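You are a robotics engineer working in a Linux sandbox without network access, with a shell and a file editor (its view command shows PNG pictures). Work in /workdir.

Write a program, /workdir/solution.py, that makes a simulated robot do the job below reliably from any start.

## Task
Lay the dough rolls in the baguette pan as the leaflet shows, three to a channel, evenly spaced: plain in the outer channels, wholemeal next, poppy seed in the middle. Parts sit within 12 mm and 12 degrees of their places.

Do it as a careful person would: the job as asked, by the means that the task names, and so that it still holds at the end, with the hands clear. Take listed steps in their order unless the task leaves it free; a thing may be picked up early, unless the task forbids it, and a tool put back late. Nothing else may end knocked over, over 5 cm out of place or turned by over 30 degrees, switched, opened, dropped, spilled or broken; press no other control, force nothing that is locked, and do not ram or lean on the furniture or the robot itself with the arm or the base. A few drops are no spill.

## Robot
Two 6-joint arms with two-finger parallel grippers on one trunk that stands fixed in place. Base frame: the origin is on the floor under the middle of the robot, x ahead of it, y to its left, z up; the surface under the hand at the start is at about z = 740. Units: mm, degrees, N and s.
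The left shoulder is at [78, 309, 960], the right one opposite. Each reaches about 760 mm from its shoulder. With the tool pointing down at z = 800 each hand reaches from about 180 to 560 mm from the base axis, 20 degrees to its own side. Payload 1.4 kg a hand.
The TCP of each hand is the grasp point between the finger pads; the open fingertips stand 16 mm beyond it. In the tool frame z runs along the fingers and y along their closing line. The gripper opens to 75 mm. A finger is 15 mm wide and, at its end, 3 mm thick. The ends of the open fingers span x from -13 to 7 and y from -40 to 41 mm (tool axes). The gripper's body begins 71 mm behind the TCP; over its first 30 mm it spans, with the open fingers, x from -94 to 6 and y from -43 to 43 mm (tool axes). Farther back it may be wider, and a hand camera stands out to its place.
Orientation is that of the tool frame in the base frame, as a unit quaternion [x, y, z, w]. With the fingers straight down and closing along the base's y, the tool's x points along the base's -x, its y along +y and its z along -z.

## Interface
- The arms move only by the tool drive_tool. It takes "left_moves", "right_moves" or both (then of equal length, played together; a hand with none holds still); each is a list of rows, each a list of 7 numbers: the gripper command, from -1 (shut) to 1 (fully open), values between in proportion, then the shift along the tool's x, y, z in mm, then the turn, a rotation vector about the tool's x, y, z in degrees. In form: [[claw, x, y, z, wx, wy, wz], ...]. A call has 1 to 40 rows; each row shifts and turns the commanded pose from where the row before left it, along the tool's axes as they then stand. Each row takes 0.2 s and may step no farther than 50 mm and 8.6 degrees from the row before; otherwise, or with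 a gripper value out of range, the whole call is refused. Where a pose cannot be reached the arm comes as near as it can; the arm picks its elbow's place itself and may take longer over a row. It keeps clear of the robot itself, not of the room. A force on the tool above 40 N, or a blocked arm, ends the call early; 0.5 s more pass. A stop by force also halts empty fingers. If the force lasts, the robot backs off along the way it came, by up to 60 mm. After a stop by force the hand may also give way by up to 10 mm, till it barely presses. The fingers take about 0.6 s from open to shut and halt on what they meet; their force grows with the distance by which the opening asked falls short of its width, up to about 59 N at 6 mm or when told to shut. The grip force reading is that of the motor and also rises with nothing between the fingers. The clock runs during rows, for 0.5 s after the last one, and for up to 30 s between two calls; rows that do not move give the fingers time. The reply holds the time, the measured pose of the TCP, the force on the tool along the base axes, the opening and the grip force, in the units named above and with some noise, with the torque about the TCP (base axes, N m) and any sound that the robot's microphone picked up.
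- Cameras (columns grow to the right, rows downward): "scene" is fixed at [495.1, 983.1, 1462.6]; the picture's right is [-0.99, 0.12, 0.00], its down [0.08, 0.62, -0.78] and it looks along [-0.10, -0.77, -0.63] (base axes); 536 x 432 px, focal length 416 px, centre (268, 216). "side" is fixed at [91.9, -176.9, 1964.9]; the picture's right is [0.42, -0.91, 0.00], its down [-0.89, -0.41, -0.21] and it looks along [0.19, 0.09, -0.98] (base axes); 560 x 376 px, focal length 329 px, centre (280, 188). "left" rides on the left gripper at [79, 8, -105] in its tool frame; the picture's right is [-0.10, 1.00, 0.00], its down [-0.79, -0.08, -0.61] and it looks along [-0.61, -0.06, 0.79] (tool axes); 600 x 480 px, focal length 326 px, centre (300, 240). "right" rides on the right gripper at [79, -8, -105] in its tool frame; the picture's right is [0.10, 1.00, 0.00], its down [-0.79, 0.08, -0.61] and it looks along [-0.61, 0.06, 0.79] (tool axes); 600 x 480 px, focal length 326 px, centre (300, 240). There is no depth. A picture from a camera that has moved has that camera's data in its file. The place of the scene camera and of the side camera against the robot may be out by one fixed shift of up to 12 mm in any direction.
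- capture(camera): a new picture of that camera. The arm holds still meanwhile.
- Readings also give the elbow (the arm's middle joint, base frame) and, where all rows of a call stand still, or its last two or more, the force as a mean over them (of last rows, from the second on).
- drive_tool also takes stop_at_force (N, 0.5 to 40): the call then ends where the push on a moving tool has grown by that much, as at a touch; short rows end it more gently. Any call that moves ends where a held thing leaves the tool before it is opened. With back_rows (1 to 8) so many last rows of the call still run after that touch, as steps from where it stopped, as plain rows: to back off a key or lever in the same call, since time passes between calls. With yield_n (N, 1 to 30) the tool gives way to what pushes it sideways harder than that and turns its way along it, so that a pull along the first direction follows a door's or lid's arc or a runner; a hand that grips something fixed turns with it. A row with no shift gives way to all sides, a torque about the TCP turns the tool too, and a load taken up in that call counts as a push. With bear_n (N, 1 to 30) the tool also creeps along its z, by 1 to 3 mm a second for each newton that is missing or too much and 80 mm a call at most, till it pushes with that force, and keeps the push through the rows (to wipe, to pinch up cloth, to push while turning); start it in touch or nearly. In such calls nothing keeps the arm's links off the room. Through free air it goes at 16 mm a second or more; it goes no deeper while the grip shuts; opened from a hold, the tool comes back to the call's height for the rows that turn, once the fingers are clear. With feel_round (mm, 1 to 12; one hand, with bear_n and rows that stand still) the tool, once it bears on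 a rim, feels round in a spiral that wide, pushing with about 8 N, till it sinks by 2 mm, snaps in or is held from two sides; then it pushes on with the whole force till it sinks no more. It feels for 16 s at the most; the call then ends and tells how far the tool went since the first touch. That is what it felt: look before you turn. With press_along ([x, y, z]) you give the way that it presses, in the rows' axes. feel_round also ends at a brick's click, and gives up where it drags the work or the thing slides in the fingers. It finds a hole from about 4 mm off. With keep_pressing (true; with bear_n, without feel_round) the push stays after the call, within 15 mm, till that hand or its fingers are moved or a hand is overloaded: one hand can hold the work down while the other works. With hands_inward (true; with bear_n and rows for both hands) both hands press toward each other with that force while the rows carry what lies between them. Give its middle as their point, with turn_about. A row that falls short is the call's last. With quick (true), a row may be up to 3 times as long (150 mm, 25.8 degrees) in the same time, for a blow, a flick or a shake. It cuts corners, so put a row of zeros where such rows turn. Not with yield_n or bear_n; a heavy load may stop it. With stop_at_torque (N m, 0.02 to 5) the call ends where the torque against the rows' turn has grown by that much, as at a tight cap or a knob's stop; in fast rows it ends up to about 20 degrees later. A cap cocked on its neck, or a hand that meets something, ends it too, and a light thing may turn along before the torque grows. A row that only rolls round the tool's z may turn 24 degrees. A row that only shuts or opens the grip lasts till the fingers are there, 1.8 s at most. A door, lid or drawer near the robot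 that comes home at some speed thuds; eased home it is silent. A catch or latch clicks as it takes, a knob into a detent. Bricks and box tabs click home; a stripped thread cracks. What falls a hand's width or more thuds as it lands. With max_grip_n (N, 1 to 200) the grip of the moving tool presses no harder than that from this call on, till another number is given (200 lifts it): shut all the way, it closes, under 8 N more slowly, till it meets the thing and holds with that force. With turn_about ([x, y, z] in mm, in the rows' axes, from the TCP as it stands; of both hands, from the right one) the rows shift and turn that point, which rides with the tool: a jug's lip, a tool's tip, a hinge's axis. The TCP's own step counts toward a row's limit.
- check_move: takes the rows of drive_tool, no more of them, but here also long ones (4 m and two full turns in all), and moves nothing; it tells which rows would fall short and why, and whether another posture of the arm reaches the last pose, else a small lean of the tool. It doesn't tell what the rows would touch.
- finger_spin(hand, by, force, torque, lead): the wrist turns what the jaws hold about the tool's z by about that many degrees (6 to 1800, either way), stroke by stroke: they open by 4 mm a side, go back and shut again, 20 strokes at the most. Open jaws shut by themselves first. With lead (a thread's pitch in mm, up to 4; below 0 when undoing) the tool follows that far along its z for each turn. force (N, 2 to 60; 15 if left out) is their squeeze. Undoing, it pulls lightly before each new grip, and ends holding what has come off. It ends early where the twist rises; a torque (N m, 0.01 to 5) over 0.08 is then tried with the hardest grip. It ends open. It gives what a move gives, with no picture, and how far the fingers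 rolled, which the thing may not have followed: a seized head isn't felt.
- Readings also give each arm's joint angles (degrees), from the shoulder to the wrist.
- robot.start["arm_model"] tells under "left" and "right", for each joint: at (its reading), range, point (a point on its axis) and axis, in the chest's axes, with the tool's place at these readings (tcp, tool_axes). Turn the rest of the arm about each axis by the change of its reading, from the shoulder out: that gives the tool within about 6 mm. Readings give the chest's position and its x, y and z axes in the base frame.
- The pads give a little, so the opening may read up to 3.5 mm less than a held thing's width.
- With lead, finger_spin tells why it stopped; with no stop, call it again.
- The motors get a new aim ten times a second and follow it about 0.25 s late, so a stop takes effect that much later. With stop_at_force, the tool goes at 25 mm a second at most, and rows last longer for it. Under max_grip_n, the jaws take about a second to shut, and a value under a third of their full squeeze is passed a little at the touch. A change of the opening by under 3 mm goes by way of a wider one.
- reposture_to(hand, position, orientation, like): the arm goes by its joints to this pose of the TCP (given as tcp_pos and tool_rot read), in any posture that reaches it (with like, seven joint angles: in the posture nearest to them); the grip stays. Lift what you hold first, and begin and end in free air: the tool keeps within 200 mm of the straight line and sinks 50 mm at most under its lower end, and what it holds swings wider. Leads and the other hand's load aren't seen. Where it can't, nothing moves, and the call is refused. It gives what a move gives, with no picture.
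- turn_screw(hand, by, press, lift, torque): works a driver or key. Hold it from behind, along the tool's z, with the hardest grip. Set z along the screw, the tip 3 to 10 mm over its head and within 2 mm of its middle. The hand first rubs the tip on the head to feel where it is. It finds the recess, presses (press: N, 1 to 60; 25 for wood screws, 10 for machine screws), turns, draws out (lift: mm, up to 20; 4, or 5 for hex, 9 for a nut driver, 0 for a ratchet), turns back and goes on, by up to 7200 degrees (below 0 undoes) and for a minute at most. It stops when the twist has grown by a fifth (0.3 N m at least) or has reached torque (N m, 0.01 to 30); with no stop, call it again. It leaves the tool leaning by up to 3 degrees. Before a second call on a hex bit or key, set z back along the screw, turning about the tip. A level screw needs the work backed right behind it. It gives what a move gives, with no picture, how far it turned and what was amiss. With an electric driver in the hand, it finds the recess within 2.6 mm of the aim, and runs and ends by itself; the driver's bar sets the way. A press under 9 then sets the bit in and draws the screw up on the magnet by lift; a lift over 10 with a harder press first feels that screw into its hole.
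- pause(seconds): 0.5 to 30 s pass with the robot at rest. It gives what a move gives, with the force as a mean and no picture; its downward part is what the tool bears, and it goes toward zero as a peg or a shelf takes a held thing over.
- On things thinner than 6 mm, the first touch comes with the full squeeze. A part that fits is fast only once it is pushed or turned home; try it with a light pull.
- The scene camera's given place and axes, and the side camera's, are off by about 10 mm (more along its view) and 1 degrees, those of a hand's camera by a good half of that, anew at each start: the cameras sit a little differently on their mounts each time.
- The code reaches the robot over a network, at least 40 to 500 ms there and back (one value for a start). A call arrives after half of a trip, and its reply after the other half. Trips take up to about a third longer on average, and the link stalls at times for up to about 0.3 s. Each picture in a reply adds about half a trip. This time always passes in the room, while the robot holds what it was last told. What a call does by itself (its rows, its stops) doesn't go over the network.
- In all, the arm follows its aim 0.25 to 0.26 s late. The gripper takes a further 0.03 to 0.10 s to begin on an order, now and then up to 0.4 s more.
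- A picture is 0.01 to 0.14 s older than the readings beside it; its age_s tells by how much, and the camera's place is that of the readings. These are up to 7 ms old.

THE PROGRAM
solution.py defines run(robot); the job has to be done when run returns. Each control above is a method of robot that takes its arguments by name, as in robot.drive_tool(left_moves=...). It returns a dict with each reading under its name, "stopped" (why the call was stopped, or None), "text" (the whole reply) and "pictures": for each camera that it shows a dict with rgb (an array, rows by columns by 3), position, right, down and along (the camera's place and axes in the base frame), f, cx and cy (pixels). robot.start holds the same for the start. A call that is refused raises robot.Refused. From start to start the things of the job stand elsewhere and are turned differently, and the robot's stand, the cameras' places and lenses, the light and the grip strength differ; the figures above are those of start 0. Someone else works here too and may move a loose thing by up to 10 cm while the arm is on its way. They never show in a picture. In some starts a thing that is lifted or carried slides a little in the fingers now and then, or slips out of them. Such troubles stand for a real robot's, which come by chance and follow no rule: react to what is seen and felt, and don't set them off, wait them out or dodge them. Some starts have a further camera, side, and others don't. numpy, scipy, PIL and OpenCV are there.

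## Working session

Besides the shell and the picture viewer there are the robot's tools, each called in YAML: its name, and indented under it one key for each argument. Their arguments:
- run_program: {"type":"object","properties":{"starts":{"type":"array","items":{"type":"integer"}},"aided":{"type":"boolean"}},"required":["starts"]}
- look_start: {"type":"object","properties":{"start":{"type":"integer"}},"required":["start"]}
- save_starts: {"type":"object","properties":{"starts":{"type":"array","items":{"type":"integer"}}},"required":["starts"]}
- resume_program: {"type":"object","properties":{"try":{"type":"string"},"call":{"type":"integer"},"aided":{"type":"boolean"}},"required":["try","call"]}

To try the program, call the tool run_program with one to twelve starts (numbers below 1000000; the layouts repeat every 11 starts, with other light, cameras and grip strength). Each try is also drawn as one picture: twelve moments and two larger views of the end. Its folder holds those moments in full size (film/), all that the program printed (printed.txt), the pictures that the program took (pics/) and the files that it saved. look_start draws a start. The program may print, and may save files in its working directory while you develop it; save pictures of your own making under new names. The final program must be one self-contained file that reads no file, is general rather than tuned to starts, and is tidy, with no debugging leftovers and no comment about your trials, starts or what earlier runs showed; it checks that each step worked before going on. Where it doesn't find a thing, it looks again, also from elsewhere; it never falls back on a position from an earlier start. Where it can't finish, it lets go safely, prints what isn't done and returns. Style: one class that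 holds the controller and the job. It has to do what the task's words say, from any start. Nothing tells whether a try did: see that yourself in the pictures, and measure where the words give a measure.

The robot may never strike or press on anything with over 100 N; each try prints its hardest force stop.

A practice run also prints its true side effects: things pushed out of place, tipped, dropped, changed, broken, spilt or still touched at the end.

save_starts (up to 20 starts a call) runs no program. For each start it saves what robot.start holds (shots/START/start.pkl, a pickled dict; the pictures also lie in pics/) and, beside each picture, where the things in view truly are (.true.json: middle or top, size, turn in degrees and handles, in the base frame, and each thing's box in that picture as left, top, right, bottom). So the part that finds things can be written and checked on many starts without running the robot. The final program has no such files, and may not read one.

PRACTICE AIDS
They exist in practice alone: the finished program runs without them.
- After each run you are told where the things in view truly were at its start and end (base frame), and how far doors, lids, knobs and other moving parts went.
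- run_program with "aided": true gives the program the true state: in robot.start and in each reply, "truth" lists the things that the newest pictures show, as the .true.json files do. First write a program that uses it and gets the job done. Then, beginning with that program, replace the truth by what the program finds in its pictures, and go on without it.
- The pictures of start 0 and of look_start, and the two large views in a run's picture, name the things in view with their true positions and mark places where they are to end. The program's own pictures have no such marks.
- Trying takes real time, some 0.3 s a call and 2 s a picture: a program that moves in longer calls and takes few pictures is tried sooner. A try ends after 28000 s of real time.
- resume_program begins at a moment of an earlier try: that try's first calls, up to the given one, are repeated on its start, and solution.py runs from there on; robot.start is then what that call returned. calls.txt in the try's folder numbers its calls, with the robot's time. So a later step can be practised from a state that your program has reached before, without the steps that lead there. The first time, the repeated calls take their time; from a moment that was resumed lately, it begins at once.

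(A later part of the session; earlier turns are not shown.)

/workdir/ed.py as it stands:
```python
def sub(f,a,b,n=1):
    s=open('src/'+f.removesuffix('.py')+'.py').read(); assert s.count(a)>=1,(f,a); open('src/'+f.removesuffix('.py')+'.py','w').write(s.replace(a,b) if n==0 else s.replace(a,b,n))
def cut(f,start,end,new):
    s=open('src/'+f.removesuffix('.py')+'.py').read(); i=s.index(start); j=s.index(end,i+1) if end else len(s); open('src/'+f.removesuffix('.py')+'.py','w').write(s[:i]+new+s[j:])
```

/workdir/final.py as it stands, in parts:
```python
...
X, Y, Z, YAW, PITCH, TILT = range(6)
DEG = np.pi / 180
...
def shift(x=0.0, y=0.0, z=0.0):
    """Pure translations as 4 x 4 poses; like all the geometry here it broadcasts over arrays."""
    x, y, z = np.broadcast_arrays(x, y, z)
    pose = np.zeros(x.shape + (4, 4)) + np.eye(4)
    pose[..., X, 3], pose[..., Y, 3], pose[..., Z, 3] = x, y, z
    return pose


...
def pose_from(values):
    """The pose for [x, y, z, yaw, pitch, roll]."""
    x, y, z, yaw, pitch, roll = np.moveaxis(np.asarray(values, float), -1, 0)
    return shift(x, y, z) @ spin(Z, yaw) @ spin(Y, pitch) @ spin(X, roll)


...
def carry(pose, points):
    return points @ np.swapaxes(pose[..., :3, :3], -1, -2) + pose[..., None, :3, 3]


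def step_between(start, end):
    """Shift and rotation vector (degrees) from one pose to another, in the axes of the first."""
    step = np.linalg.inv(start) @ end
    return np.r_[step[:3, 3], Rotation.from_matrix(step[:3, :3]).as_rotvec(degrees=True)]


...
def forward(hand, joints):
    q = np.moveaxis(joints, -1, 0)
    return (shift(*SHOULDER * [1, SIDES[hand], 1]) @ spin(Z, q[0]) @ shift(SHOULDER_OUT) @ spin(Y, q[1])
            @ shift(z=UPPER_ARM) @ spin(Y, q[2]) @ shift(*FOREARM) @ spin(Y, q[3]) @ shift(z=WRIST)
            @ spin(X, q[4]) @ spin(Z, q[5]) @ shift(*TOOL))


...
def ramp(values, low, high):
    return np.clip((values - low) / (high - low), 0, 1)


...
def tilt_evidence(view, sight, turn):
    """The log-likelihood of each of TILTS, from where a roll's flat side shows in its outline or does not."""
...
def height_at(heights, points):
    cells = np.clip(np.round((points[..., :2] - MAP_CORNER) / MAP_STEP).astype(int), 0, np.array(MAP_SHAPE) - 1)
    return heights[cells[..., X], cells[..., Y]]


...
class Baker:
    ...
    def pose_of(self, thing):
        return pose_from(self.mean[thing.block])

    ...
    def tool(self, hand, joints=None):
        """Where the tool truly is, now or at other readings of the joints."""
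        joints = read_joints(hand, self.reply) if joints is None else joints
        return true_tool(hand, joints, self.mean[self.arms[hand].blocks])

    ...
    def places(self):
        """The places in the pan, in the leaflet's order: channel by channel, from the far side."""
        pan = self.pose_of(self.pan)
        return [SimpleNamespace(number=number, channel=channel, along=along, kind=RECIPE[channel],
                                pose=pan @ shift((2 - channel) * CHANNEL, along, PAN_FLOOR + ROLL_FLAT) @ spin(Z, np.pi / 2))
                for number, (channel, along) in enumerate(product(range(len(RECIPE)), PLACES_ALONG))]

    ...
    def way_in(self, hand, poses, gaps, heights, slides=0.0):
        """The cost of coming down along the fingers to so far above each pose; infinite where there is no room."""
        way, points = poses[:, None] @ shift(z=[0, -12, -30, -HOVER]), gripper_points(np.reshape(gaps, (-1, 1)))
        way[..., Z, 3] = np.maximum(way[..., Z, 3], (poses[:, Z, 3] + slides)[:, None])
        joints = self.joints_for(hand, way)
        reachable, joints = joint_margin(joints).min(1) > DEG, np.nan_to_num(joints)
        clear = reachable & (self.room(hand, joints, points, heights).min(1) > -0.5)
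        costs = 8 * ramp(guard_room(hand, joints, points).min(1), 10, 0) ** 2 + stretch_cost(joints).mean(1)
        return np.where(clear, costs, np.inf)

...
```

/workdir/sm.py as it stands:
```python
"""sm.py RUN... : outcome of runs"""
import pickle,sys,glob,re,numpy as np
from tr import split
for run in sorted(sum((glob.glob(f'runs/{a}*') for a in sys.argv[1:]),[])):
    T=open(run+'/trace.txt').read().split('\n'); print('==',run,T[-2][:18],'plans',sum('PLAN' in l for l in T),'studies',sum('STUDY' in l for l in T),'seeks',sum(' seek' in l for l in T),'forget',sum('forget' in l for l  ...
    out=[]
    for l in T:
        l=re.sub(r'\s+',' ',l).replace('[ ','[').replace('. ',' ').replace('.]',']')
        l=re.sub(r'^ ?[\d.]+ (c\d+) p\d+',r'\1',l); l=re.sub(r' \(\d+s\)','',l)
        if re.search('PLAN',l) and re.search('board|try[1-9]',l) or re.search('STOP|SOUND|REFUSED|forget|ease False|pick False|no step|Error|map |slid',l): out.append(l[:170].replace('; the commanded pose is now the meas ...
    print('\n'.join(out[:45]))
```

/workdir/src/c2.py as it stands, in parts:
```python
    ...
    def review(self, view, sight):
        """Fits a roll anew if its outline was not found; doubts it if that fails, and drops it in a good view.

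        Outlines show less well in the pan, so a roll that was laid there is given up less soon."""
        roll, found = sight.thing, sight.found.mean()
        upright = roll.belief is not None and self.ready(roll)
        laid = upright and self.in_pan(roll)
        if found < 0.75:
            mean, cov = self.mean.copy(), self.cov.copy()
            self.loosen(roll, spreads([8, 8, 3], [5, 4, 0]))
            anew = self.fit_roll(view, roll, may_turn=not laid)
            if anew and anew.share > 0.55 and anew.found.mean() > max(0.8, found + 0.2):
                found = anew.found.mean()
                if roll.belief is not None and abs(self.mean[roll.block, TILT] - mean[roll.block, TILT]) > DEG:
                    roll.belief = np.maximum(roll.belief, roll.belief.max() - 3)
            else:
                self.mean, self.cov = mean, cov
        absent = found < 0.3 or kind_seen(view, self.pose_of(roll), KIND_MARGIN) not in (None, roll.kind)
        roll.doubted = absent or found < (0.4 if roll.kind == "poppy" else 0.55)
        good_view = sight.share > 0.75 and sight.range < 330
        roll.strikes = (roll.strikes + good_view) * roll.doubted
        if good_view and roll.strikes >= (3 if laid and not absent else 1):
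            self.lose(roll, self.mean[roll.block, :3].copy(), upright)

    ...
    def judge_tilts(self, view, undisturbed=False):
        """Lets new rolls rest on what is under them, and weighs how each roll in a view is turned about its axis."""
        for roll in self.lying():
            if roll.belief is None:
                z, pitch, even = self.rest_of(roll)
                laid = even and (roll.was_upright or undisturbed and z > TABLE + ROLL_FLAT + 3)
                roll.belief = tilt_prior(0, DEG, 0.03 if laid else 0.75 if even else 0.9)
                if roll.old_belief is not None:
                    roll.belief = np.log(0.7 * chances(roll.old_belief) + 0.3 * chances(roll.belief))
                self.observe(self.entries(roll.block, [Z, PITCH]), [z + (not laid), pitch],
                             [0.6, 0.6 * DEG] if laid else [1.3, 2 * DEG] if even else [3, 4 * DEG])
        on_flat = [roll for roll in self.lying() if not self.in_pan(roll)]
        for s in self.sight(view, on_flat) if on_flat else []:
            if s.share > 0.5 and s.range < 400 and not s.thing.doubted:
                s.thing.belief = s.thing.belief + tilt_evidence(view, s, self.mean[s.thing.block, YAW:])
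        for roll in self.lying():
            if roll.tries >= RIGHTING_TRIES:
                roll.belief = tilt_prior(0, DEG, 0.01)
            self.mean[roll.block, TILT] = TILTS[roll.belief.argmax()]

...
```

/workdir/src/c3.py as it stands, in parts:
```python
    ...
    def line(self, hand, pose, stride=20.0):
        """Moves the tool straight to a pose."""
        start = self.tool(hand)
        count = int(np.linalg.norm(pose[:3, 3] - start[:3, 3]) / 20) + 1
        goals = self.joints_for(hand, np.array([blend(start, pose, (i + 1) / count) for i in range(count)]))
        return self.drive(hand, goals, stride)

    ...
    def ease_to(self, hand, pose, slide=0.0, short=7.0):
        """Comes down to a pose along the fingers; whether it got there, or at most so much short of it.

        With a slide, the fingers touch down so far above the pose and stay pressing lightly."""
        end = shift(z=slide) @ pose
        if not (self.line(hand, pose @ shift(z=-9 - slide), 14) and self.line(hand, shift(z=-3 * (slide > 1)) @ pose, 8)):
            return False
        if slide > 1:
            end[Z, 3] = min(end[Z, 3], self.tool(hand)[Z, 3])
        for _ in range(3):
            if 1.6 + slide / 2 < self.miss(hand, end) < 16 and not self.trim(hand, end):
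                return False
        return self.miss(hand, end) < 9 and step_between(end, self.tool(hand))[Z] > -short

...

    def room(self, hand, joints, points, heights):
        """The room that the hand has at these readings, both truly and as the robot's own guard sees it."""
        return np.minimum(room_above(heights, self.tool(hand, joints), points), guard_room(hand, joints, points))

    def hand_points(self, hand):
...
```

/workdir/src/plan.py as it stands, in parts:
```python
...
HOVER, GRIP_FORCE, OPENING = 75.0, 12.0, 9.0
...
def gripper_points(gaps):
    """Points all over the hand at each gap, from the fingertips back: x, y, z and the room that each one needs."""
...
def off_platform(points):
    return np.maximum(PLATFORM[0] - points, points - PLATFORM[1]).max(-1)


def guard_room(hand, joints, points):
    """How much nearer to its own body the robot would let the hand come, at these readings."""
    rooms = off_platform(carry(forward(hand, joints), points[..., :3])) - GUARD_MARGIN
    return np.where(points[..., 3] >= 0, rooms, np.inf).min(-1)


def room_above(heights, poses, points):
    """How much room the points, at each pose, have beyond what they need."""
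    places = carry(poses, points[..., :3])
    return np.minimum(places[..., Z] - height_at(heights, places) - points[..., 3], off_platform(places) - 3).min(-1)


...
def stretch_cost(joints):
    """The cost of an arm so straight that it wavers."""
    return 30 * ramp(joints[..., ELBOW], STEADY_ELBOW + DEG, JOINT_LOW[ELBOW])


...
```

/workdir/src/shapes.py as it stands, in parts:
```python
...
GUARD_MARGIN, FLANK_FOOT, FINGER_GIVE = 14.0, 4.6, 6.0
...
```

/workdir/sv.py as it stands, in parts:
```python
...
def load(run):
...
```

```bash
cd /workdir && sed -n '/c211.*PLAN/,/c263.*PLAN/p' runs/033_start4/trace.txt | cut -c1-200; python3 - <<'E'
import pickle,numpy as np
L=pickle.load(open('runs/033_start4/log.pkl','rb')); last=None
for i in range(218,240):
    n,k,r=L[i]; print(i,n,len(k.get('left_moves',[])),r.get('left_tcp_pos'),r.get('left_joint angles'),r.get('left_force'),[(t['name'][:2],t['centre'],t['tilt']) for t in r.get('truth',[]) if t['centre'][1]>400 and t['centre'][0]<400])
E
```

```text
 404.8 c211 p54 PLAN left po[705. 469. 759.] y23 p9 t0(0.23) |err[-1.1  0.9 -0.7] y-1 T20 -> board try0 cost42.5 s-21 lean-8 pitch-38 depth4.0 gap55 slide0 elbow35 (0s)
 409.6 c213 p55   look l n15 [fi95 po100* bo100] po[705. 469. 759.] y23 p9 t0(0.24) |err[-1.1  1.  -0.7] y-1 T20
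 411.9 c215 p56   look l n15 [fi97 po83* bo100] po[705. 469. 759.] y23 p9 t0(0.26) |err[-1.   1.  -0.6] y-1 T20
 418.4 c220 p56   ease True miss[-0.1  0.1 -2.2] [686.7 462.3 767.7] lean-8 pitch-38 F[3.2 0.9 0.6]
 420.8 c221 p56   gap 0 -> 34.0
 420.8 c221 p56   pick True gap 34.0
 423.0 c223 p57   look l n15 [fi93 po94* bo97] po[657. 455. 812.] y24 p12 t-1(0.26) |err[-1.3  0.5 -0.2] y0 T21
 427.6 c226 p58   look l n15 [fi93 po62* pl50 pa91 bo21] po[498. 481. 788.] y0 p3 t-4(0.26) |err[ 1.3  0.2 -0. ] y0 T15
 435.0 c231 p58   ease True miss[1.4 0.4 1.5] [525.1 479.7 770. ] lean-10 pitch-50 F[-2.5  0.   2.5]
 436.4 c232 p58   back T3 at [549.0, 481.0, 767.0] tool [527.5 478.5 775.2] F[ 2.7  1.9 -3.1]
 438.4 c234 p59   look l n15 [fi95 po85* pl100 pa100 bo30] po[547. 479. 765.] y4 p-0 t-0(0.31) |err[ 0.   0.6 -0.2] y-1 T1
 438.4 c234 p59 STUDY po[547. 479. 765.] y4 p-0 t-0(0.31) |err[ 0.   0.6 -0.2] y-1 T1 (0s)
 443.3 c236 p60   look l n15 [fi92 po100* wh56 bo100] po[547. 479. 765.] y5 p-0 t0(0.57) |err[-0.1  0.6 -0.4] y-0 T1
 443.3 c236 p60   studied from 37 r238 found 1.00 share 1.00 -> 0:0.57 156:0.16 -28:0.09 | err[-0.1  0.6 -0.4] y-0 T1
 443.3 c236 p60 STUDY po[547. 479. 765.] y5 p-0 t0(0.57) |err[-0.1  0.6 -0.4] y-0 T1 (0s)
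 446.6 c238 p61   look l n15 [fi79 po98* bo98] po[547. 479. 765.] y5 p-0 t-0(0.76) |err[-0.2  0.6 -0.5] y-0 T1
 446.6 c238 p61   studied from 65 r234 found 0.98 share 1.00 -> 0:0.77 -88:0.08 -144:0.04 | err[-0.2  0.6 -0.5] y-0 T1
 446.6 c238 p61 STUDY po[547. 479. 765.] y5 p-0 t-0(0.76) |err[-0.2  0.6 -0.5] y-0 T1 (0s)
 450.7 c240 p62   look l n15 [fi100 po100* bo100] po[547. 479. 765.] y5 p0 t-0(0.88) |err[-0.2  0.5 -0.4] y-0 T1
 450.7 c240 p62   studied from 9 r192 found 1.00 share 1.00 -> 0:0.88 -144:0.05 32:0.04 | err[-0.2  0.5 -0.4] y-0 T1
 450.7 c240 p62 STUDY po[547. 479. 765.] y5 p0 t-0(0.88) |err[-0.2  0.5 -0.4] y-0 T1 (0s)
 455.6 c242 p63   look l n15 [fi95 po94* pl83 pl100 pa64 bo49] po[547. 478. 765.] y5 p0 t-0(0.98) |err[-0.3  0.2 -0.1] y-0 T1
 455.6 c242 p63   studied from -51 r184 found 0.94 share 1.00 -> 0:0.98 | err[-0.3  0.2 -0.1] y-0 T1
 455.6 c242 p63 PLAN left po[547. 478. 765.] y5 p0 t-0(0.98) |err[-0.3  0.2 -0.1] y-0 T1 -> 8 try1 cost3.3 s-14 lean0 pitch-8 depth-1.2 gap55 slide0 elbow44 (1s)
 459.6 c244 p64   look l n15 [fi94 po100* pl92 pa74 bo56] po[547. 478. 765.] y5 p0 t0(0.98) |err[-0.3  0.2 -0.1] y-0 T1
 461.6 c246 p65   look l n15 [fi94 po100* pa71 bo57] po[547. 478. 765.] y5 p0 t0(0.98) |err[-0.3  0.2 -0.1] y-0 T1
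 464.9 c248 p65   ease True miss[-0.8  0.1 -1.1] [531.5 477.1 781.2] lean0 pitch-8 F[-6.9 -1.6  0.2]
 467.4 c249 p65   gap 0 -> 32.4
 467.4 c249 p65   pick True gap 32.4
 469.7 c251 p66   look l n15 [fi86 po100* pl70 pa67 bo81] po[532. 474. 833.] y4 p1 t-0(0.98) |err[-0.7 -0.   0.5] y-1 T3
 475.9 c254 p67   look l n15 [fi76 po85* wh100 pl96 po50 pl92 wh50 pa100] po[378.  52. 795.] y-90 p-0 t-1(0.98) |err[-1.4 -1.1 -1. ] y-0 T3
 482.0 c258 p67   ease True miss[ 0.7 -1.   0.8] [379.3  57.  778.2] lean0 pitch-7 F[-1.7  1.9  0.4]
 482.0 c258 p67   seat0 T2 at [382.0, 47.0, 763.0] tool [379.3  57.  778.2] F[-1.7  1.9  0.4]
 487.4 c259 p67   pressed T3 at [381.0, 47.0, 761.0] tool [378.3  58.1 775.8] F[-3.6  3.   1.1]
 487.4 c259 p67   seat1 T3 at [381.0, 47.0, 761.0] tool [378.3  58.1 775.8] F[-3.6  3.   1.1]
 488.4 c260 p67   gap 37 -> 37.1
 489.7 c261 p67   back T3 at [381.0, 47.0, 761.0] tool [378.9  59.  777.5] F[-0.7  0.3 -2.5]
 491.6 c263 p68   look l n15 [fi75 po84* wh100 pl89 po53 pl75 pa90] po[380.  46. 759.] y-89 p-0 t0(0.97) |err[-1.2 -1.   0. ] y-0 T3
 491.6 c263 p68 PLAN left wh[336. 476. 768.] y93 p-0 t0(1.00) |err[-0.7  0.6  0.4] y0 T66 -> 9 try0 cost0.4 s-0 lean0 pitch-0 depth-1.2 gap55 slide0 elbow113 (0s)
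218 drive_tool 3 [691.2, 465.0, 771.4] [-15.1, 78.1, 0.0, 33.2, 27.9, 90.0, 6.7] [-3.6, -0.7, 0.6] [('pl', [201.0, 506.0, 767.0], 1), ('wh', [342.0, 478.0, 767.0], 1)]
219 drive_tool 3 [690.2, 464.4, 770.5] [-15.1, 78.1, 0.0, 33.2, 28.2, 90.0, 6.7] [-1.8, -0.5, 0.7] [('pl', [201.0, 506.0, 767.0], 1), ('wh', [342.0, 478.0, 767.0], 1)]
220 drive_tool 3 [688.0, 463.8, 767.0] [-15.1, 78.1, 0.0, 33.6, 28.3, 90.0, 6.7] [3.2, 0.9, 0.6] [('pl', [201.0, 506.0, 767.0], 1), ('wh', [342.0, 478.0, 767.0], 1)]
221 drive_tool 2 [686.8, 463.4, 766.1] [-15.0, 78.2, 0.0, 33.6, 28.6, 90.1, 6.7] [3.2, 0.7, 2.0] [('pl', [201.0, 506.0, 767.0], 1), ('wh', [342.0, 478.0, 767.0], 1)]
222 drive_tool 8 [639.3, 449.7, 820.7] [-14.9, 56.5, 0.0, 63.3, 21.6, 90.1, 6.8] [6.9, 2.0, -1.6] [('pl', [200.0, 506.0, 767.0], 1), ('wh', [341.0, 478.0, 767.0], 3)]
223 capture 0 None None None [('pl', [200.0, 506.0, 767.0], 1), ('wh', [341.0, 478.0, 767.0], 3)]
224 drive_tool 10 [450.8, 490.1, 811.5] [-35.6, 28.0, 0.0, 121.5, -7.8, 57.9, -25.3] [3.4, 1.8, -3.2] [('pl', [200.0, 506.0, 767.0], 1), ('wh', [341.0, 478.0, 767.0], 3)]
225 drive_tool 5 [477.7, 484.0, 791.8] [-32.7, 34.2, 0.0, 117.8, -12.2, 59.1, -22.7] [-3.5, -1.2, 2.1] [('pl', [200.0, 506.0, 767.0], 1), ('wh', [341.0, 478.0, 767.0], 3)]
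226 capture 0 None None None [('pl', [200.0, 506.0, 767.0], 1), ('wh', [341.0, 478.0, 767.0], 3)]
227 drive_tool 7 [522.3, 482.6, 778.0] [-29.6, 41.7, 0.0, 111.6, -19.1, 60.7, -18.2] [-2.0, -0.8, 0.8] [('pl', [200.0, 506.0, 767.0], 1), ('wh', [350.0, 478.0, 767.0], 75)]
228 drive_tool 4 [527.2, 482.2, 770.6] [-29.2, 43.5, 0.0, 110.5, -20.0, 60.9, -18.3] [-2.8, -1.0, 2.6] [('pl', [200.0, 506.0, 767.0], 1), ('wh', [355.0, 477.0, 769.0], 112)]
229 drive_tool 3 [527.2, 482.1, 770.5] [-29.2, 43.5, 0.0, 110.5, -20.0, 61.0, -18.3] [-3.4, -0.5, 2.1] [('pl', [200.0, 506.0, 767.0], 1), ('wh', [355.0, 477.0, 769.0], 113)]
230 drive_tool 3 [527.2, 482.0, 770.4] [-29.2, 43.5, 0.0, 110.5, -20.0, 61.0, -18.3] [-3.0, -1.0, 3.2] [('pl', [200.0, 506.0, 767.0], 1), ('wh', [355.0, 477.0, 769.0], 113)]
231 drive_tool 3 [527.2, 482.0, 770.2] [-29.1, 43.5, 0.0, 110.5, -19.9, 61.0, -18.3] [-2.5, 0.0, 2.5] [('pl', [200.0, 506.0, 767.0], 1), ('wh', [355.0, 477.0, 769.0], 113)]
232 drive_tool 4 [529.4, 480.6, 775.5] [-28.9, 42.9, 0.0, 110.4, -19.7, 60.8, -18.3] [2.7, 1.9, -3.1] [('pl', [200.0, 506.0, 767.0], 1), ('wh', [358.0, 477.0, 768.0], 124)]
233 drive_tool 7 [469.0, 486.4, 820.2] [-34.1, 28.2, 0.0, 121.9, -13.6, 57.5, -22.7] [3.9, 1.0, -2.0] [('pl', [200.0, 506.0, 767.0], 1), ('wh', [337.0, 475.0, 768.0], 66)]
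234 capture 0 None None None [('pl', [200.0, 506.0, 767.0], 1), ('wh', [337.0, 475.0, 768.0], 66)]
235 drive_tool 18 [495.9, 428.4, 856.6] [-18.5, 39.4, 0.0, 78.8, 54.1, 98.8, 76.4] [-5.8, -0.7, -0.2] [('pl', [200.0, 506.0, 767.0], 1), ('wh', [337.0, 475.0, 768.0], 66)]
236 capture 0 None None None [('pl', [200.0, 506.0, 767.0], 1), ('wh', [337.0, 475.0, 768.0], 66)]
237 drive_tool 10 [586.8, 388.5, 845.2] [0.1, 55.6, 0.0, 59.0, 48.3, 134.2, 56.3] [-6.4, 1.0, 0.3] [('pl', [200.0, 506.0, 767.0], 1), ('wh', [337.0, 475.0, 768.0], 66)]
238 capture 0 None None None [('pl', [200.0, 506.0, 767.0], 1), ('wh', [337.0, 475.0, 768.0], 66)]
239 drive_tool 14 [512.7, 510.0, 832.7] [-36.7, 41.9, 0.0, 91.7, 18.3, 64.4, 49.7] [-2.9, -1.6, 0.5] [('pl', [200.0, 506.0, 767.0], 1), ('wh', [337.0, 475.0, 768.0], 66)]
```

```bash
cd /workdir && ls runs/033_start4/film | head -30; ls start0/pics; python3 - <<'E'
import cv2,numpy as np
a=cv2.imread('start0/pics/000_scene.png'); print(a.shape)
cv2.imwrite('crop.png',cv2.resize(a,None,fx=2.5,fy=2.5,interpolation=cv2.INTER_CUBIC))
E
```

```text
00_0s.png
01_27s.png
02_90s.png
03_123s.png
04_157s.png
05_222s.png
06_280s.png
07_392s.png
08_487s.png
09_602s.png
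10_830s.png
11_887s.png
000_left.json
000_left.png
000_right.json
000_right.png
000_scene.json
000_scene.png
000_side.json
000_side.png
(432, 536, 3)
```

View /workdir/crop.png

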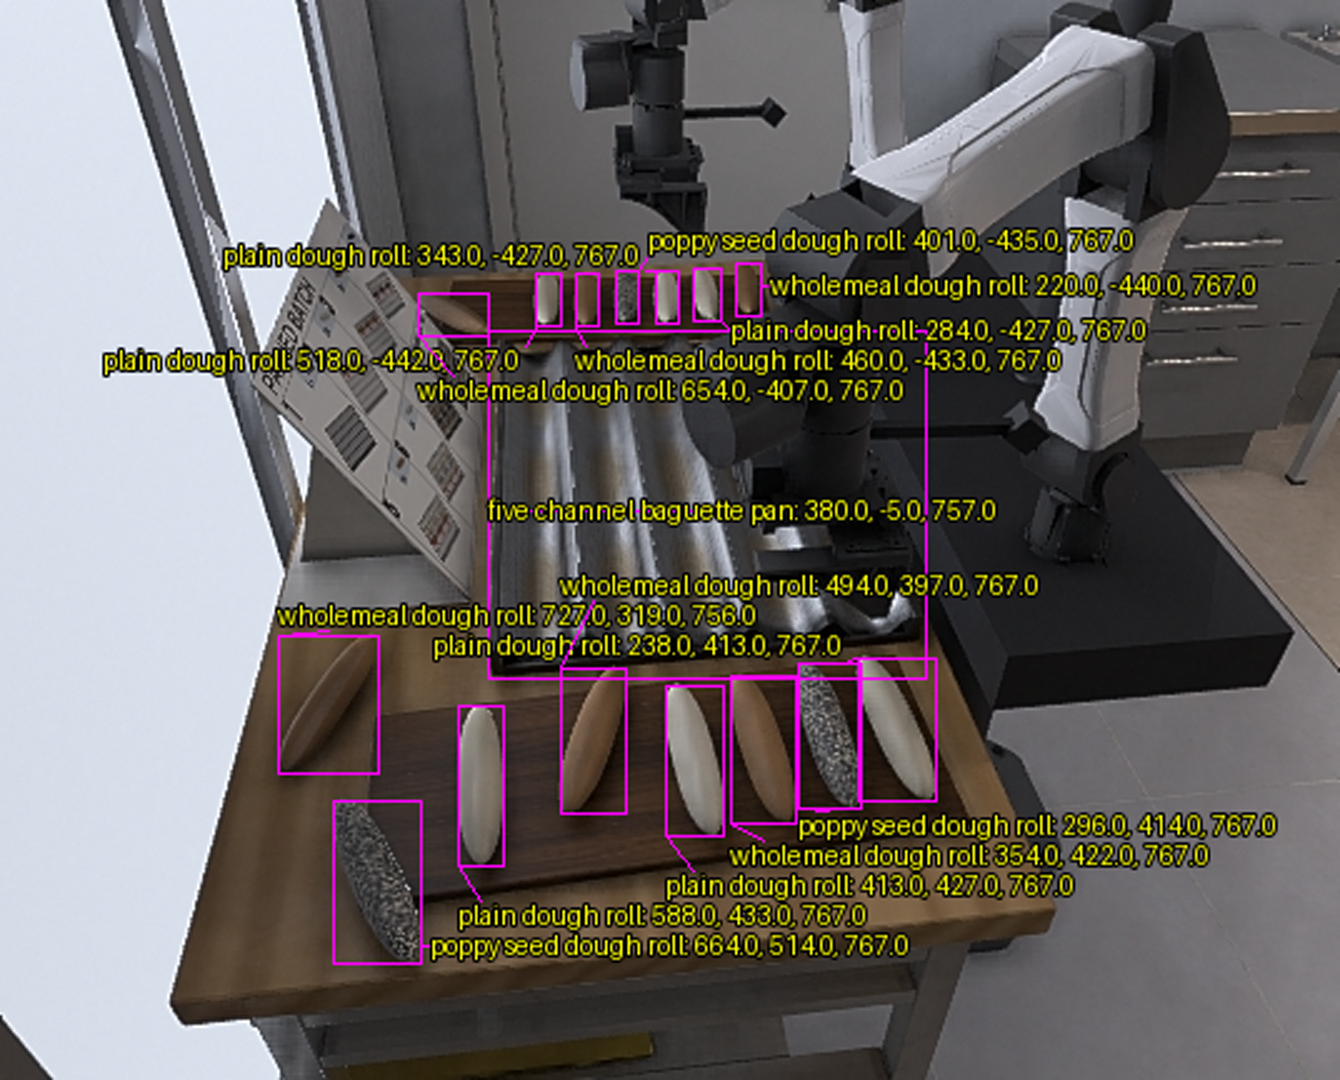

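```bash
cd /workdir && cat > e42.py <<'E'
from ed import *
sub('c2','''                if roll.belief is not None and abs(self.mean[roll.block, TILT] - mean[roll.block, TILT]) > DEG:
                    roll.belief''','''                _, across, _, turn, _, _ = step_between(pose_from(mean[roll.block]), self.pose_of(roll))
                if roll.belief is not None and (abs(turn) > 10 or abs(across) > 3 and not laid):
                    roll.belief''')
sub('c2','''                s.thing.belief = s.thing.belief + tilt_evidence(view, s, self.mean[s.thing.block, YAW:])''',
'''                s.thing.belief = (np.maximum(s.thing.belief, s.thing.belief.max() - 9)
                                  + tilt_evidence(view, s, self.mean[s.thing.block, YAW:]))''')
sub('c5','''        way, points = poses[:, None] @ shift(z=[0, -12, -30, -HOVER]), gripper_points(np.reshape(gaps, (-1, 1)))
''','''        way, points = poses[:, None] @ shift(z=[0, -12, -26, -45, -HOVER]), gripper_points(np.reshape(gaps, (-1, 1)))
''')
sub('c5','''        clear = reachable & (self.room(hand, joints, points, heights).min(1) > -0.5)
        costs = 8 * ramp(guard_room(hand, joints, points).min(1), 10, 0) ** 2 + stretch_cost(joints).mean(1)
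        return np.where(clear, costs, np.inf)''','''        rooms, guard = room_above(heights, self.tool(hand, joints), points), guard_room(hand, joints, points).min(1)
        # On its way the hand may sag by a centimetre.
        costs = (8 * ramp(guard, 10, 0) ** 2 + stretch_cost(joints).mean(1)
                 + 20 * ramp(rooms[:, 2:].min(1), 16, 2))
        return np.where(reachable & (np.minimum(rooms.min(1), guard) > -0.5), costs, np.inf)''')
sub('c3','''        end = shift(z=slide) @ pose
''','''        end, (x, y, z, *_) = shift(z=slide) @ pose, step_between(pose, self.tool(hand))
        if np.hypot(x, y) > 7:
            self.line(hand, pose @ shift(z=min(z, -30)))
''')
E
python3 e42.py; grep -n "def room_above" -A5 src/plan.py; python3 sm.py 033_start7 | grep -v "no step" | cut -c1-200 | head -60
```

```text
61:def room_above(heights, poses, points):
62-    """How much room the points, at each pose, have beyond what they need."""
63-    places = carry(poses, points[..., :3])
64-    return np.minimum(places[..., Z] - height_at(heights, places) - points[..., 3], off_platform(places) - 3).min(-1)
65-
66-
== runs/033_start7 1799.1 c760 p229 e plans 30 studies 43 seeks 24 forget 12 All rolls lie in their places.
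c26 map pan [377.5 94.3] y-0.1 true [380.0, 95.0, 757.0] rolls 12
c34 PLAN left pl[587 561 765] y92 p-0 t-0(0.98) |err[0.7 -1.1 0.1] y-0 T1 -> 0 try0 cost3.5 s-17 lean4 pitch16 depth-1.2 gap55 slide0 elbow35
c56 PLAN right pl[345 -356 765] y91 p0 t0(0.98) |err[-1.5 -0.6 0.2] y-0 T1 -> 1 try0 cost1.2 s-2 lean0 pitch8 depth-1.2 gap55 slide0 elbow122
 STOP call 65 stopped in row 4 (right hand): the held thing left the tool 
c67 forget pl[0 0 17] y0 p-8 t-180(0.98) |err[-228.9 367 -748.3] y87 T1
c69 PLAN right pl[285 -361 766] y94 p0 t0(0.98) |err[-2.7 1.2 0.3] y-0 T1 -> 1 try0 cost1.3 s-2 lean0 pitch8 depth-1.2 gap55 slide0 elbow135
 STOP call 78 stopped in row 6 (right hand): the held thing left the tool 
c80 forget pl[1 0 17] y0 p-8 t180(0.99) |err[-228.2 367 -748.7] y87 T1
c84 forget pl[742 -332 754] y84 p-1 t0(0.19) |err[-4.6 -0.4 0.8] y-1 T143
c102 forget wh[290 -255 758] y173 p8 t-0(0.10) |err[-55 100.3 -7 ] y82 T1
c104 forget wh[227 -367 766] y93 p0 t-0(0.99) |err[-1.7 0.2 0.2] y-0 T1
c104 PLAN right pl[342 -354 766] y90 p0 t0(0.78) |err[-2.5 0.6 0.3] y-1 T1 -> board try1 cost28.1 s46 lean28 pitch-7 depth4.0 gap49 slide3 elbow98
c123 forget po[403 -357 766] y90 p0 t0(1.00) |err[-13.6 2 0.2] y19 T1
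c123 forget wh[462 -349 765] y92 p0 t-0(0.99) |err[-7.3 -1.3 0.1] y19 T3
c131 forget pl[310 -369 766] y91 p0 t-0(0.85) |err[-0.6 -0.1 0.4] y0 T1
c135 PLAN right pl[509 -348 765] y-91 p-0 t0(0.92) |err[-0.6 -0.5 0.1] y-0 T1 -> 1 try2 cost3.5 s36 lean0 pitch-0 depth0.3 gap52 slide0 elbow73
c156 PLAN left pl[411 558 766] y94 p0 t-0(0.98) |err[-0.3 0.1 0.3] y-0 T1 -> 2 try0 cost2.9 s-14 lean0 pitch-8 depth-1.2 gap55 slide0 elbow86
 STOP call 166 stopped in row 7 (left hand): the held thing left the tool 
c168 forget pl[-11 0 19] y180 p-8 t-180(0.98) |err[-239.5 367 -746.8] y87 T1
c179 PLAN left pl[235 545 765] y94 p0 t0(0.98) |err[0.3 0.1 -0.1] y-0 T1 -> 2 try0 cost2.9 s-14 lean0 pitch-8 depth-1.2 gap55 slide0 elbow126
c199 PLAN left wh[528 560 765] y91 p-0 t-0(1.00) |err[-0.5 -0.5 0.2] y0 T1 -> 3 try0 cost1.8 s-2 lean-4 pitch-8 depth-1.2 gap55 slide0 elbow40
c219 PLAN right wh[467 -348 765] y73 p0 t0(0.99) |err[-0.6 -0.4 -0.2] y-1 T3 -> 4 try0 cost3.0 s26 lean4 pitch8 depth-1.2 gap54 slide0 elbow77
c242 PLAN left wh[469 553 765] y92 p-0 t-0(1.00) |err[0.1 0.5 0.2] y0 T1 -> 5 try0 cost2.5 s-0 lean0 pitch-0 depth-1.2 gap55 slide0 elbow54
c263 PLAN left po[294 546 765] y91 p-0 t0(0.99) |err[-0.3 -0.4 0.1] y0 T1 -> 6 try0 cost0.4 s-0 lean0 pitch-0 depth-1.2 gap55 slide0 elbow106
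c286 PLAN right po[416 -359 766] y71 p0 t0(1.00) |err[-0.9 -1 0.2] y0 T3 -> 7 try0 cost2.3 s-0 lean0 pitch0 depth-1.2 gap55 slide0 elbow106
c309 PLAN left po[698 537 754] y86 p2 t28(0.85) |err[-0.9 -1.1 -0.6] y-0 T21 -> board try0 cost39.9 s-41 lean-32 pitch-11 depth-1.7 gap52 slide11 elbow35
c319 pick False gap 52.2
c319 PLAN left po[694 541 755] y94 p1 t28(0.83) |err[-1.8 -2.4 1.9] y-1 T1 -> board try1 cost39.5 s-41 lean-32 pitch-12 depth-0.5 gap52 slide11 elbow37
 STOP call 326 stopped in row 1 (left hand): the held thing left the tool 
c331 pick False gap 52.2
c331 PLAN left po[709 543 758] y95 p2 t28(0.79) |err[-1.8 -2.2 5.1] y-2 T3 -> board try2 cost43.0 s-30 lean-36 pitch-23 depth4.0 gap46 slide0 elbow40
c366 forget wh[483 454 761] y12 p-8 t0(0.10) |err[78.6 -99 -4.3] y-79 T3
c368 PLAN left po[562 568 766] y-24 p-1 t40(0.54) |err[-1.6 0.5 1.2] y0 T1 -> board try3 cost23.5 s10 lean16 pitch-9 depth4.0 gap55 slide0 elbow38
c400 PLAN left po[517 557 767] y95 p0 t0(0.74) |err[2.1 1.2 1.6] y-0 T1 -> board try4 cost17.0 s-2 lean-4 pitch8 depth4.0 gap55 slide0 elbow49
c415 ease False miss[0.8 -10.6 72.8] [524.3 546.5 848.4] lean-4 pitch8 F[-9.5 -2.6 -1.8]
c417 PLAN left po[524 549 766] y95 p0 t0(0.77) |err[2.2 0.6 0.4] y0 T3 -> 8 try5 cost3.2 s-2 lean0 pitch8 depth1.8 gap55 slide0 elbow57
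c437 PLAN left wh[350 553 766] y94 p-0 t-0(0.97) |err[2.1 -0.3 0.3] y1 T3 -> 9 try0 cost0.4 s-0 lean0 pitch-0 depth-1.2 gap55 slide0 elbow93
c456 PLAN right wh[228 -369 766] y93 p0 t0(1.00) |err[-0.7 -1.6 0.3] y0 T1 -> 10 try0 cost3.2 s0 lean-4 pitch-0 depth-1.2 gap55 slide0 elbow146
c477 PLAN right wh[589 -317 766] y106 p-0 t0(0.99) |err[-1.4 -0.1 0.3] y1 T1 -> 11 try0 cost3.4 s2 lean4 pitch-8 depth-1.2 gap55 slide0 elbow44
c501 PLAN left pl[406 553 766] y91 p-0 t-0(0.94) |err[2.4 0.3 0.5] y0 T3 -> 12 try1 cost2.9 s-12 lean4 pitch-0 depth0.3 gap55 slide0 elbow75
 STOP call 522 stopped in row 1 (left hand): the force on the tool passed its limit at 41 N (the readings are from after the stop); the commanded pose is now the measured
c530 forget pl[311 -370 766] y91 p0 t0(0.88) |err[-0.3 -1.3 0.6] y0 T1
c536 PLAN right pl[309 -370 766] y91 p1 t-0(0.77) |err[-2.5 -1 0.9] y0 T1 -> board try1 cost8.2 s0 lean4 pitch-1 depth4.0 gap55 slide0 elbow137
```

```bash
cd /workdir && cat > e43.py <<'E'
from ed import *
sub('plan','''    return np.minimum(places[..., Z] - height_at(heights, places) - points[..., 3], off_platform(places) - 3).min(-1)''','''    return (places[..., Z] - height_at(heights, places) - points[..., 3]).min(-1)''')
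cut('plan','def guard_room(','def room_above','')
sub('c3','''    def room(self, hand, joints, points, heights):
        """The room that the hand has at these readings, both truly and as the robot's own guard sees it."""
        return np.minimum(room_above(heights, self.tool(hand, joints), points), guard_room(hand, joints, points))
''','''    def body_room(self, hand, joints, points):
        """How much nearer to the robot's body the hand may come at these readings, truly and as its guard sees it."""
        guarded = off_platform(carry(forward(hand, joints), points[..., :3])) - GUARD_MARGIN
        true = off_platform(carry(self.tool(hand, joints), points[..., :3])) - 3
        return np.minimum(np.where(points[..., 3] >= 0, guarded, np.inf), true).min(-1)

    def room(self, hand, joints, points, heights):
        return np.minimum(room_above(heights, self.tool(hand, joints), points), self.body_room(hand, joints, points))
''')
sub('c5','guard_room(hand, joints, points).min(1)','self.body_room(hand, joints, points).min(1)')
E
python3 e43.py; python3 slides.py 03 | cut -c1-400; python3 - <<'E'
import pickle,numpy as np
L=pickle.load(open('runs/033_start7/log.pkl','rb')); last=None
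for a,b,h in ((61,68,'right'),(75,80,'right'),(163,168,'left'),(518,524,'left')):
  for i in range(a,b):
    n,k,r=L[i]
    if h+'_tcp_pos' in r:
        p=np.array(r[h+'_tcp_pos']); t=min((t for t in r['truth'] if 'roll' in t['name']),key=lambda t:np.linalg.norm(t['centre']-p))
        print(i,n,len(k.get(h+'_moves',[])),p,r[h+'_finger_gap'],r[h+'_gripper_force'],r[h+'_force'],t['centre'],t['tilt'])
E
```

```text
030_start0 12 c36SLIP dz[0] dx0 dg0.0; c155 dz[0,1,5,5,5,6] dx-3 dg0.0; c174 dz[0,0,-1,-1,-1,0,0,0,0] dx-10 dg-2.1
030_start2 12 c251 dz[0,0,5,3,4,3] dx2 dg0.0; c271 dz[0,0,7,7,7,7,7] dx-3 dg-0.2
030_start4 12 c77 dz[0,2,4,4,4,3,5,3,3] dx11 dg0.0; c120 dz[0,3,6,4,5,4,4,4] dx4 dg-0.4; c184SLIP dz[0] dx0 dg0.0; c261 dz[0,-1,-8,-8,-8,-8,-8,-8,-8] dx5 dg0.0
030_start5 10 c215 dz[0,2,5,5,5,4,4,4] dx3 dg-0.3
030_start8 9 
031_start0 5 c34 dz[0,3,-7,-9,-9,-10,-9,-9,-9] dx3 dg0.0; c136 dz[0,1,-8,-8,-9,-9,-9] dx-3 dg-0.1
031_start1 6 c54 dz[0,2,-6,-8,-8,-9] dx-3 dg0.0; c73 dz[0,2,-1,-3,0,0,0,0,-1] dx-10 dg-1.9; c143SLIP dz[0] dx0 dg0.0
031_start10 16 c164 dz[0,15,18,16,13,9,10,10] dx4 dg0.0; c256 dz[0,3,6,3,4,3,3,3] dx2 dg0.0; c284 dz[0,2,-5,-7,-7,-7,-7,-7] dx-2 dg-0.4; c336 dz[0,1,-8,-8,-9,-9,-9,-9] dx3 dg-0.1; c359 dz[0,2,-3,-4,-4,-4,-5,-4] dx3 dg0.0; c380 dz[0,2,-6,-6,-6,-6,-6,-6] dx-4 dg-0.2; c408 dz[0,4,1,-3,2,0,-1,2,-3,-1,0,0,0,0,0,0,-1] dx-9 dg-0.9
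031_start5 8 c185 dz[0,6] dx1 dg-0.4; c65SLIP dz[0,2] dx-4 dg-1.1; c89 dz[0,9,3,5,-1,-2,-3,-3] dx4 dg-0.9
031_start7 8 c138 dz[0,3,3,2,2,1,1,1] dx-4 dg-0.9; c163 dz[0,2,-8,-7,-8,-8,-8] dx12 dg0.0; c281 dz[0,1,6,4,3,3,4,4,3] dx-8 dg-0.4
031_start8 8 c124 dz[0,2,5,3,3,3,3,3] dx-5 dg-0.1
032_start1 20 c166 dz[0,3,4,2,5,3,3,2,0,0,0,-1] dx-7 dg-2.4; c191 dz[0,3,-5,-5,-5,-6,-5] dx-6 dg0.0; c227 dz[0,2,-7,-8,-8,-9,-10,-8] dx-3 dg-0.1; c293 dz[0,1,-5,-7,-7,-7,-7] dx-5 dg-0.1; c455 dz[0,3,5,5,5,5,5] dx-5 dg0.0; c140 dz[0,2,-4,-4,-5,-5,-5,-5,-5,-4] dx4 dg-0.2; c268 dz[0,1,6,6,6,6,5] dx-2 dg0.0; c336 dz[0,0,6,5,5,5,5] dx-4 dg-0.1; c390 dz[0,1,7,6,7,6,6,6] dx-3 dg-0.3; c432 dz[0,0,6,6,5,6,
032_start10 27 c430 dz[0,2,7,7,7,7,7] dx-4 dg0.0; c494 dz[0,1,4,5,4,4,4,4] dx-4 dg-0.2; c606 dz[0,1,7,6,7,6,6,6] dx-4 dg-0.1; c712 dz[0,0,0,12,12,11,11,2] dx-1 dg-3.8; c223SLIP dz[0,11] dx-4 dg-0.5; c358 dz[0,3,6,4,5,5,5] dx10 dg-0.1; c402 dz[0,2,0,-1,0,-1,-1,-3] dx-10 dg-1.2; c558SLIP dz[0] dx0 dg0.0
032_start6 23 c44 dz[0,3,-6,-5,-6,-8,-7,-8,-7] dx2 dg0.0; c116 dz[0,2,-3,-4,-5,-5,-4,-5,-5] dx3 dg0.0; c160 dz[0,3,6,5,6,5,5,5,5,5] dx6 dg0.0; c242 dz[0,3,6,4,3,3,2] dx2 dg0.0; c294 dz[0,3,5,4,5,4,5] dx5 dg0.0; c313 dz[0,1,5,5,4,4,3] dx-1 dg0.0; c573 dz[0,1,6,6,6,5,5,5] dx2 dg0.0; c93 dz[0,0,-4,-4,-4,-5,-5] dx15 dg0.0; c357 dz[0,1,-5,-5,-6,-6,-6,-6,-5,-7] dx-3 dg-0.7; c381SLIP dz[0] dx0 dg0.0; c39
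032_start8 24 c336 dz[0,25,28,21,13,10,10] dx-2 dg-0.6; c582 dz[0,0,7,8,7,7,7,7] dx2 dg-0.1
033_start0 23 c39 dz[0,1,-7,-8,-8,-9,-9,-9,-8,-9] dx4 dg-0.5; c255 dz[0,1,7,7,6,6,6,7,6] dx-2 dg0.0; c372 dz[0,2,7,5,6,4,5,5,5] dx-8 dg-0.2; c518 dz[0,2,3,-6,-6,-7,-7,-7] dx-3 dg0.0; c559 dz[0,6,4,2,2,-1,-1,-1,-1] dx-5 dg-0.6; c610 dz[0,1,-3,-4,-4,-5,-4,-5] dx3 dg-0.6
033_start2 18 c290 dz[0,0,-1,-2,-2,-2,-5] dx-4 dg-0.6; c360 dz[0,1,5,5,5,5,4] dx-3 dg-0.1; c449 dz[0,1,8,8,8,7,7] dx-4 dg-0.3
033_start3 0 
033_start4 19 c129 dz[0,3,5,4,4,3,4,4,4,4] dx4 dg-0.1; c334 dz[0,3,-5,-7,-7,-7,-7,-7] dx-2 dg0.0; c437 dz[0,-1,-8,-7,-8,-8,-8,-8,-8] dx5 dg-0.1; c458 dz[0,0,-5,-5,-5,-5,-5,-5,-5,-5] dx10 dg-0.4
033_start7 28 c165SLIP dz[0] dx0 dg0.0; c341 dz[0,13,17,15,12,11,10,9,6] dx-12 dg-2.2; c512 dz[0,1,-2,-2,-3,-3,-3,-6] dx-8 dg-0.7; c64SLIP dz[0] dx0 dg0.0; c77SLIP dz[0] dx0 dg0.0; c111 dz[0,26,18,4,-7,-10] dx-6 dg-0.5; c144 dz[0,1,5,5,5,4,5] dx-2 dg-0.4; c646SLIP dz[0,2] dx1 dg0.0; c710 dz[0,3,5,6,6,5,4,4] dx4 dg-0.2; c729 dz[0,1,5,4,5,5,4,4] dx8 dg0.0
034_start14 0 
034_start25 0 
034_start3 0 
034_start36 0 
62 drive_tool 4 [ 340.6 -355.7  794.8] 55.1 0.2 [-0.2, -0.7, 2.7] [346.0, -355.0, 767.0] 1
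63 drive_tool 4 [ 341.3 -355.6  786.5] 55.1 0.0 [-0.2, -0.2, 1.7] [346.0, -355.0, 767.0] 1
64 drive_tool 2 [ 340.8 -355.   784.9] 32.4 7.3 [1.0, -0.5, 4.1] [343.0, -355.0, 767.0] 0
65 drive_tool 7 [ 343.4 -358.4  807.8] 22.6 0.0 [-0.5, -0.6, 0.8] [344.0, -355.0, 767.0] 1
66 reposture_to 0 [ 344.9 -359.6  806.4] 0.1 0.0 [0.5, -0.4, 2.0] [344.0, -355.0, 767.0] 1
67 reposture_to 0 [ 344.7 -359.5  806.6] 0.1 25.4 [0.2, 0.6, 1.1] [344.0, -355.0, 767.0] 1
75 drive_tool 4 [ 282.3 -362.6  783.6] 54.9 0.0 [-1.0, -0.2, 1.7] [288.0, -362.0, 767.0] 1
76 drive_tool 3 [ 282.3 -362.5  783.9] 54.9 0.0 [0.0, -1.5, -1.0] [288.0, -362.0, 767.0] 1
77 drive_tool 2 [ 282.7 -362.6  783.9] 32.3 12.3 [1.3, -1.6, 0.5] [285.0, -362.0, 767.0] 3
78 drive_tool 7 [ 290.1 -373.4  845.1] 21.1 0.0 [1.1, 0.4, 1.4] [311.0, -369.0, 767.0] 1
79 reposture_to 0 [ 291.7 -374.4  842.1] 0.3 0.1 [0.1, -0.4, 1.0] [311.0, -369.0, 767.0] 1
163 drive_tool 4 [411.7 555.  781.4] 54.4 0.0 [-3.1, -2.2, 0.9] [411.0, 558.0, 767.0] 1
164 drive_tool 5 [411.7 557.7 782.8] 54.4 0.0 [0.4, 0.3, -0.5] [411.0, 558.0, 767.0] 1
165 drive_tool 2 [411.9 558.2 783.2] 32.6 14.9 [-0.6, -0.9, -0.2] [410.0, 558.0, 767.0] 1
166 drive_tool 7 [409.7 546.5 852.8] 16.4 0.0 [-0.1, 0.5, -0.7] [409.0, 554.0, 767.0] 1
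167 reposture_to 0 [409.5 546.7 852.7] 0.2 27.6 [-0.7, -0.2, -0.2] [409.0, 554.0, 767.0] 1
518 drive_tool 5 [227.  280.2 778.6] 32.0 7.0 [0.5, 1.2, 0.7] [223.0, 287.0, 769.0] 4
519 drive_tool 4 [224.9 278.8 771.8] 32.0 7.7 [0.2, 1.5, 4.5] [221.0, 286.0, 762.0] 5
520 drive_tool 3 [225.8 278.7 771.1] 31.8 17.5 [-0.1, 0.9, 5.7] [222.0, 286.0, 761.0] 5
521 drive_tool 23 [227.5 277.9 768. ] 31.3 9.1 [-2.8, 1.4, 5.9] [223.0, 285.0, 761.0] 9
522 drive_tool 2 [228.7 274.6 771.9] 36.6 0.2 [1.6, 0.8, -0.4] [224.0, 285.0, 761.0] 11
523 reposture_to 0 [228.2 274.6 771.8] 36.6 0.0 [-0.1, 0.6, 0.1] [224.0, 285.0, 761.0] 11
```

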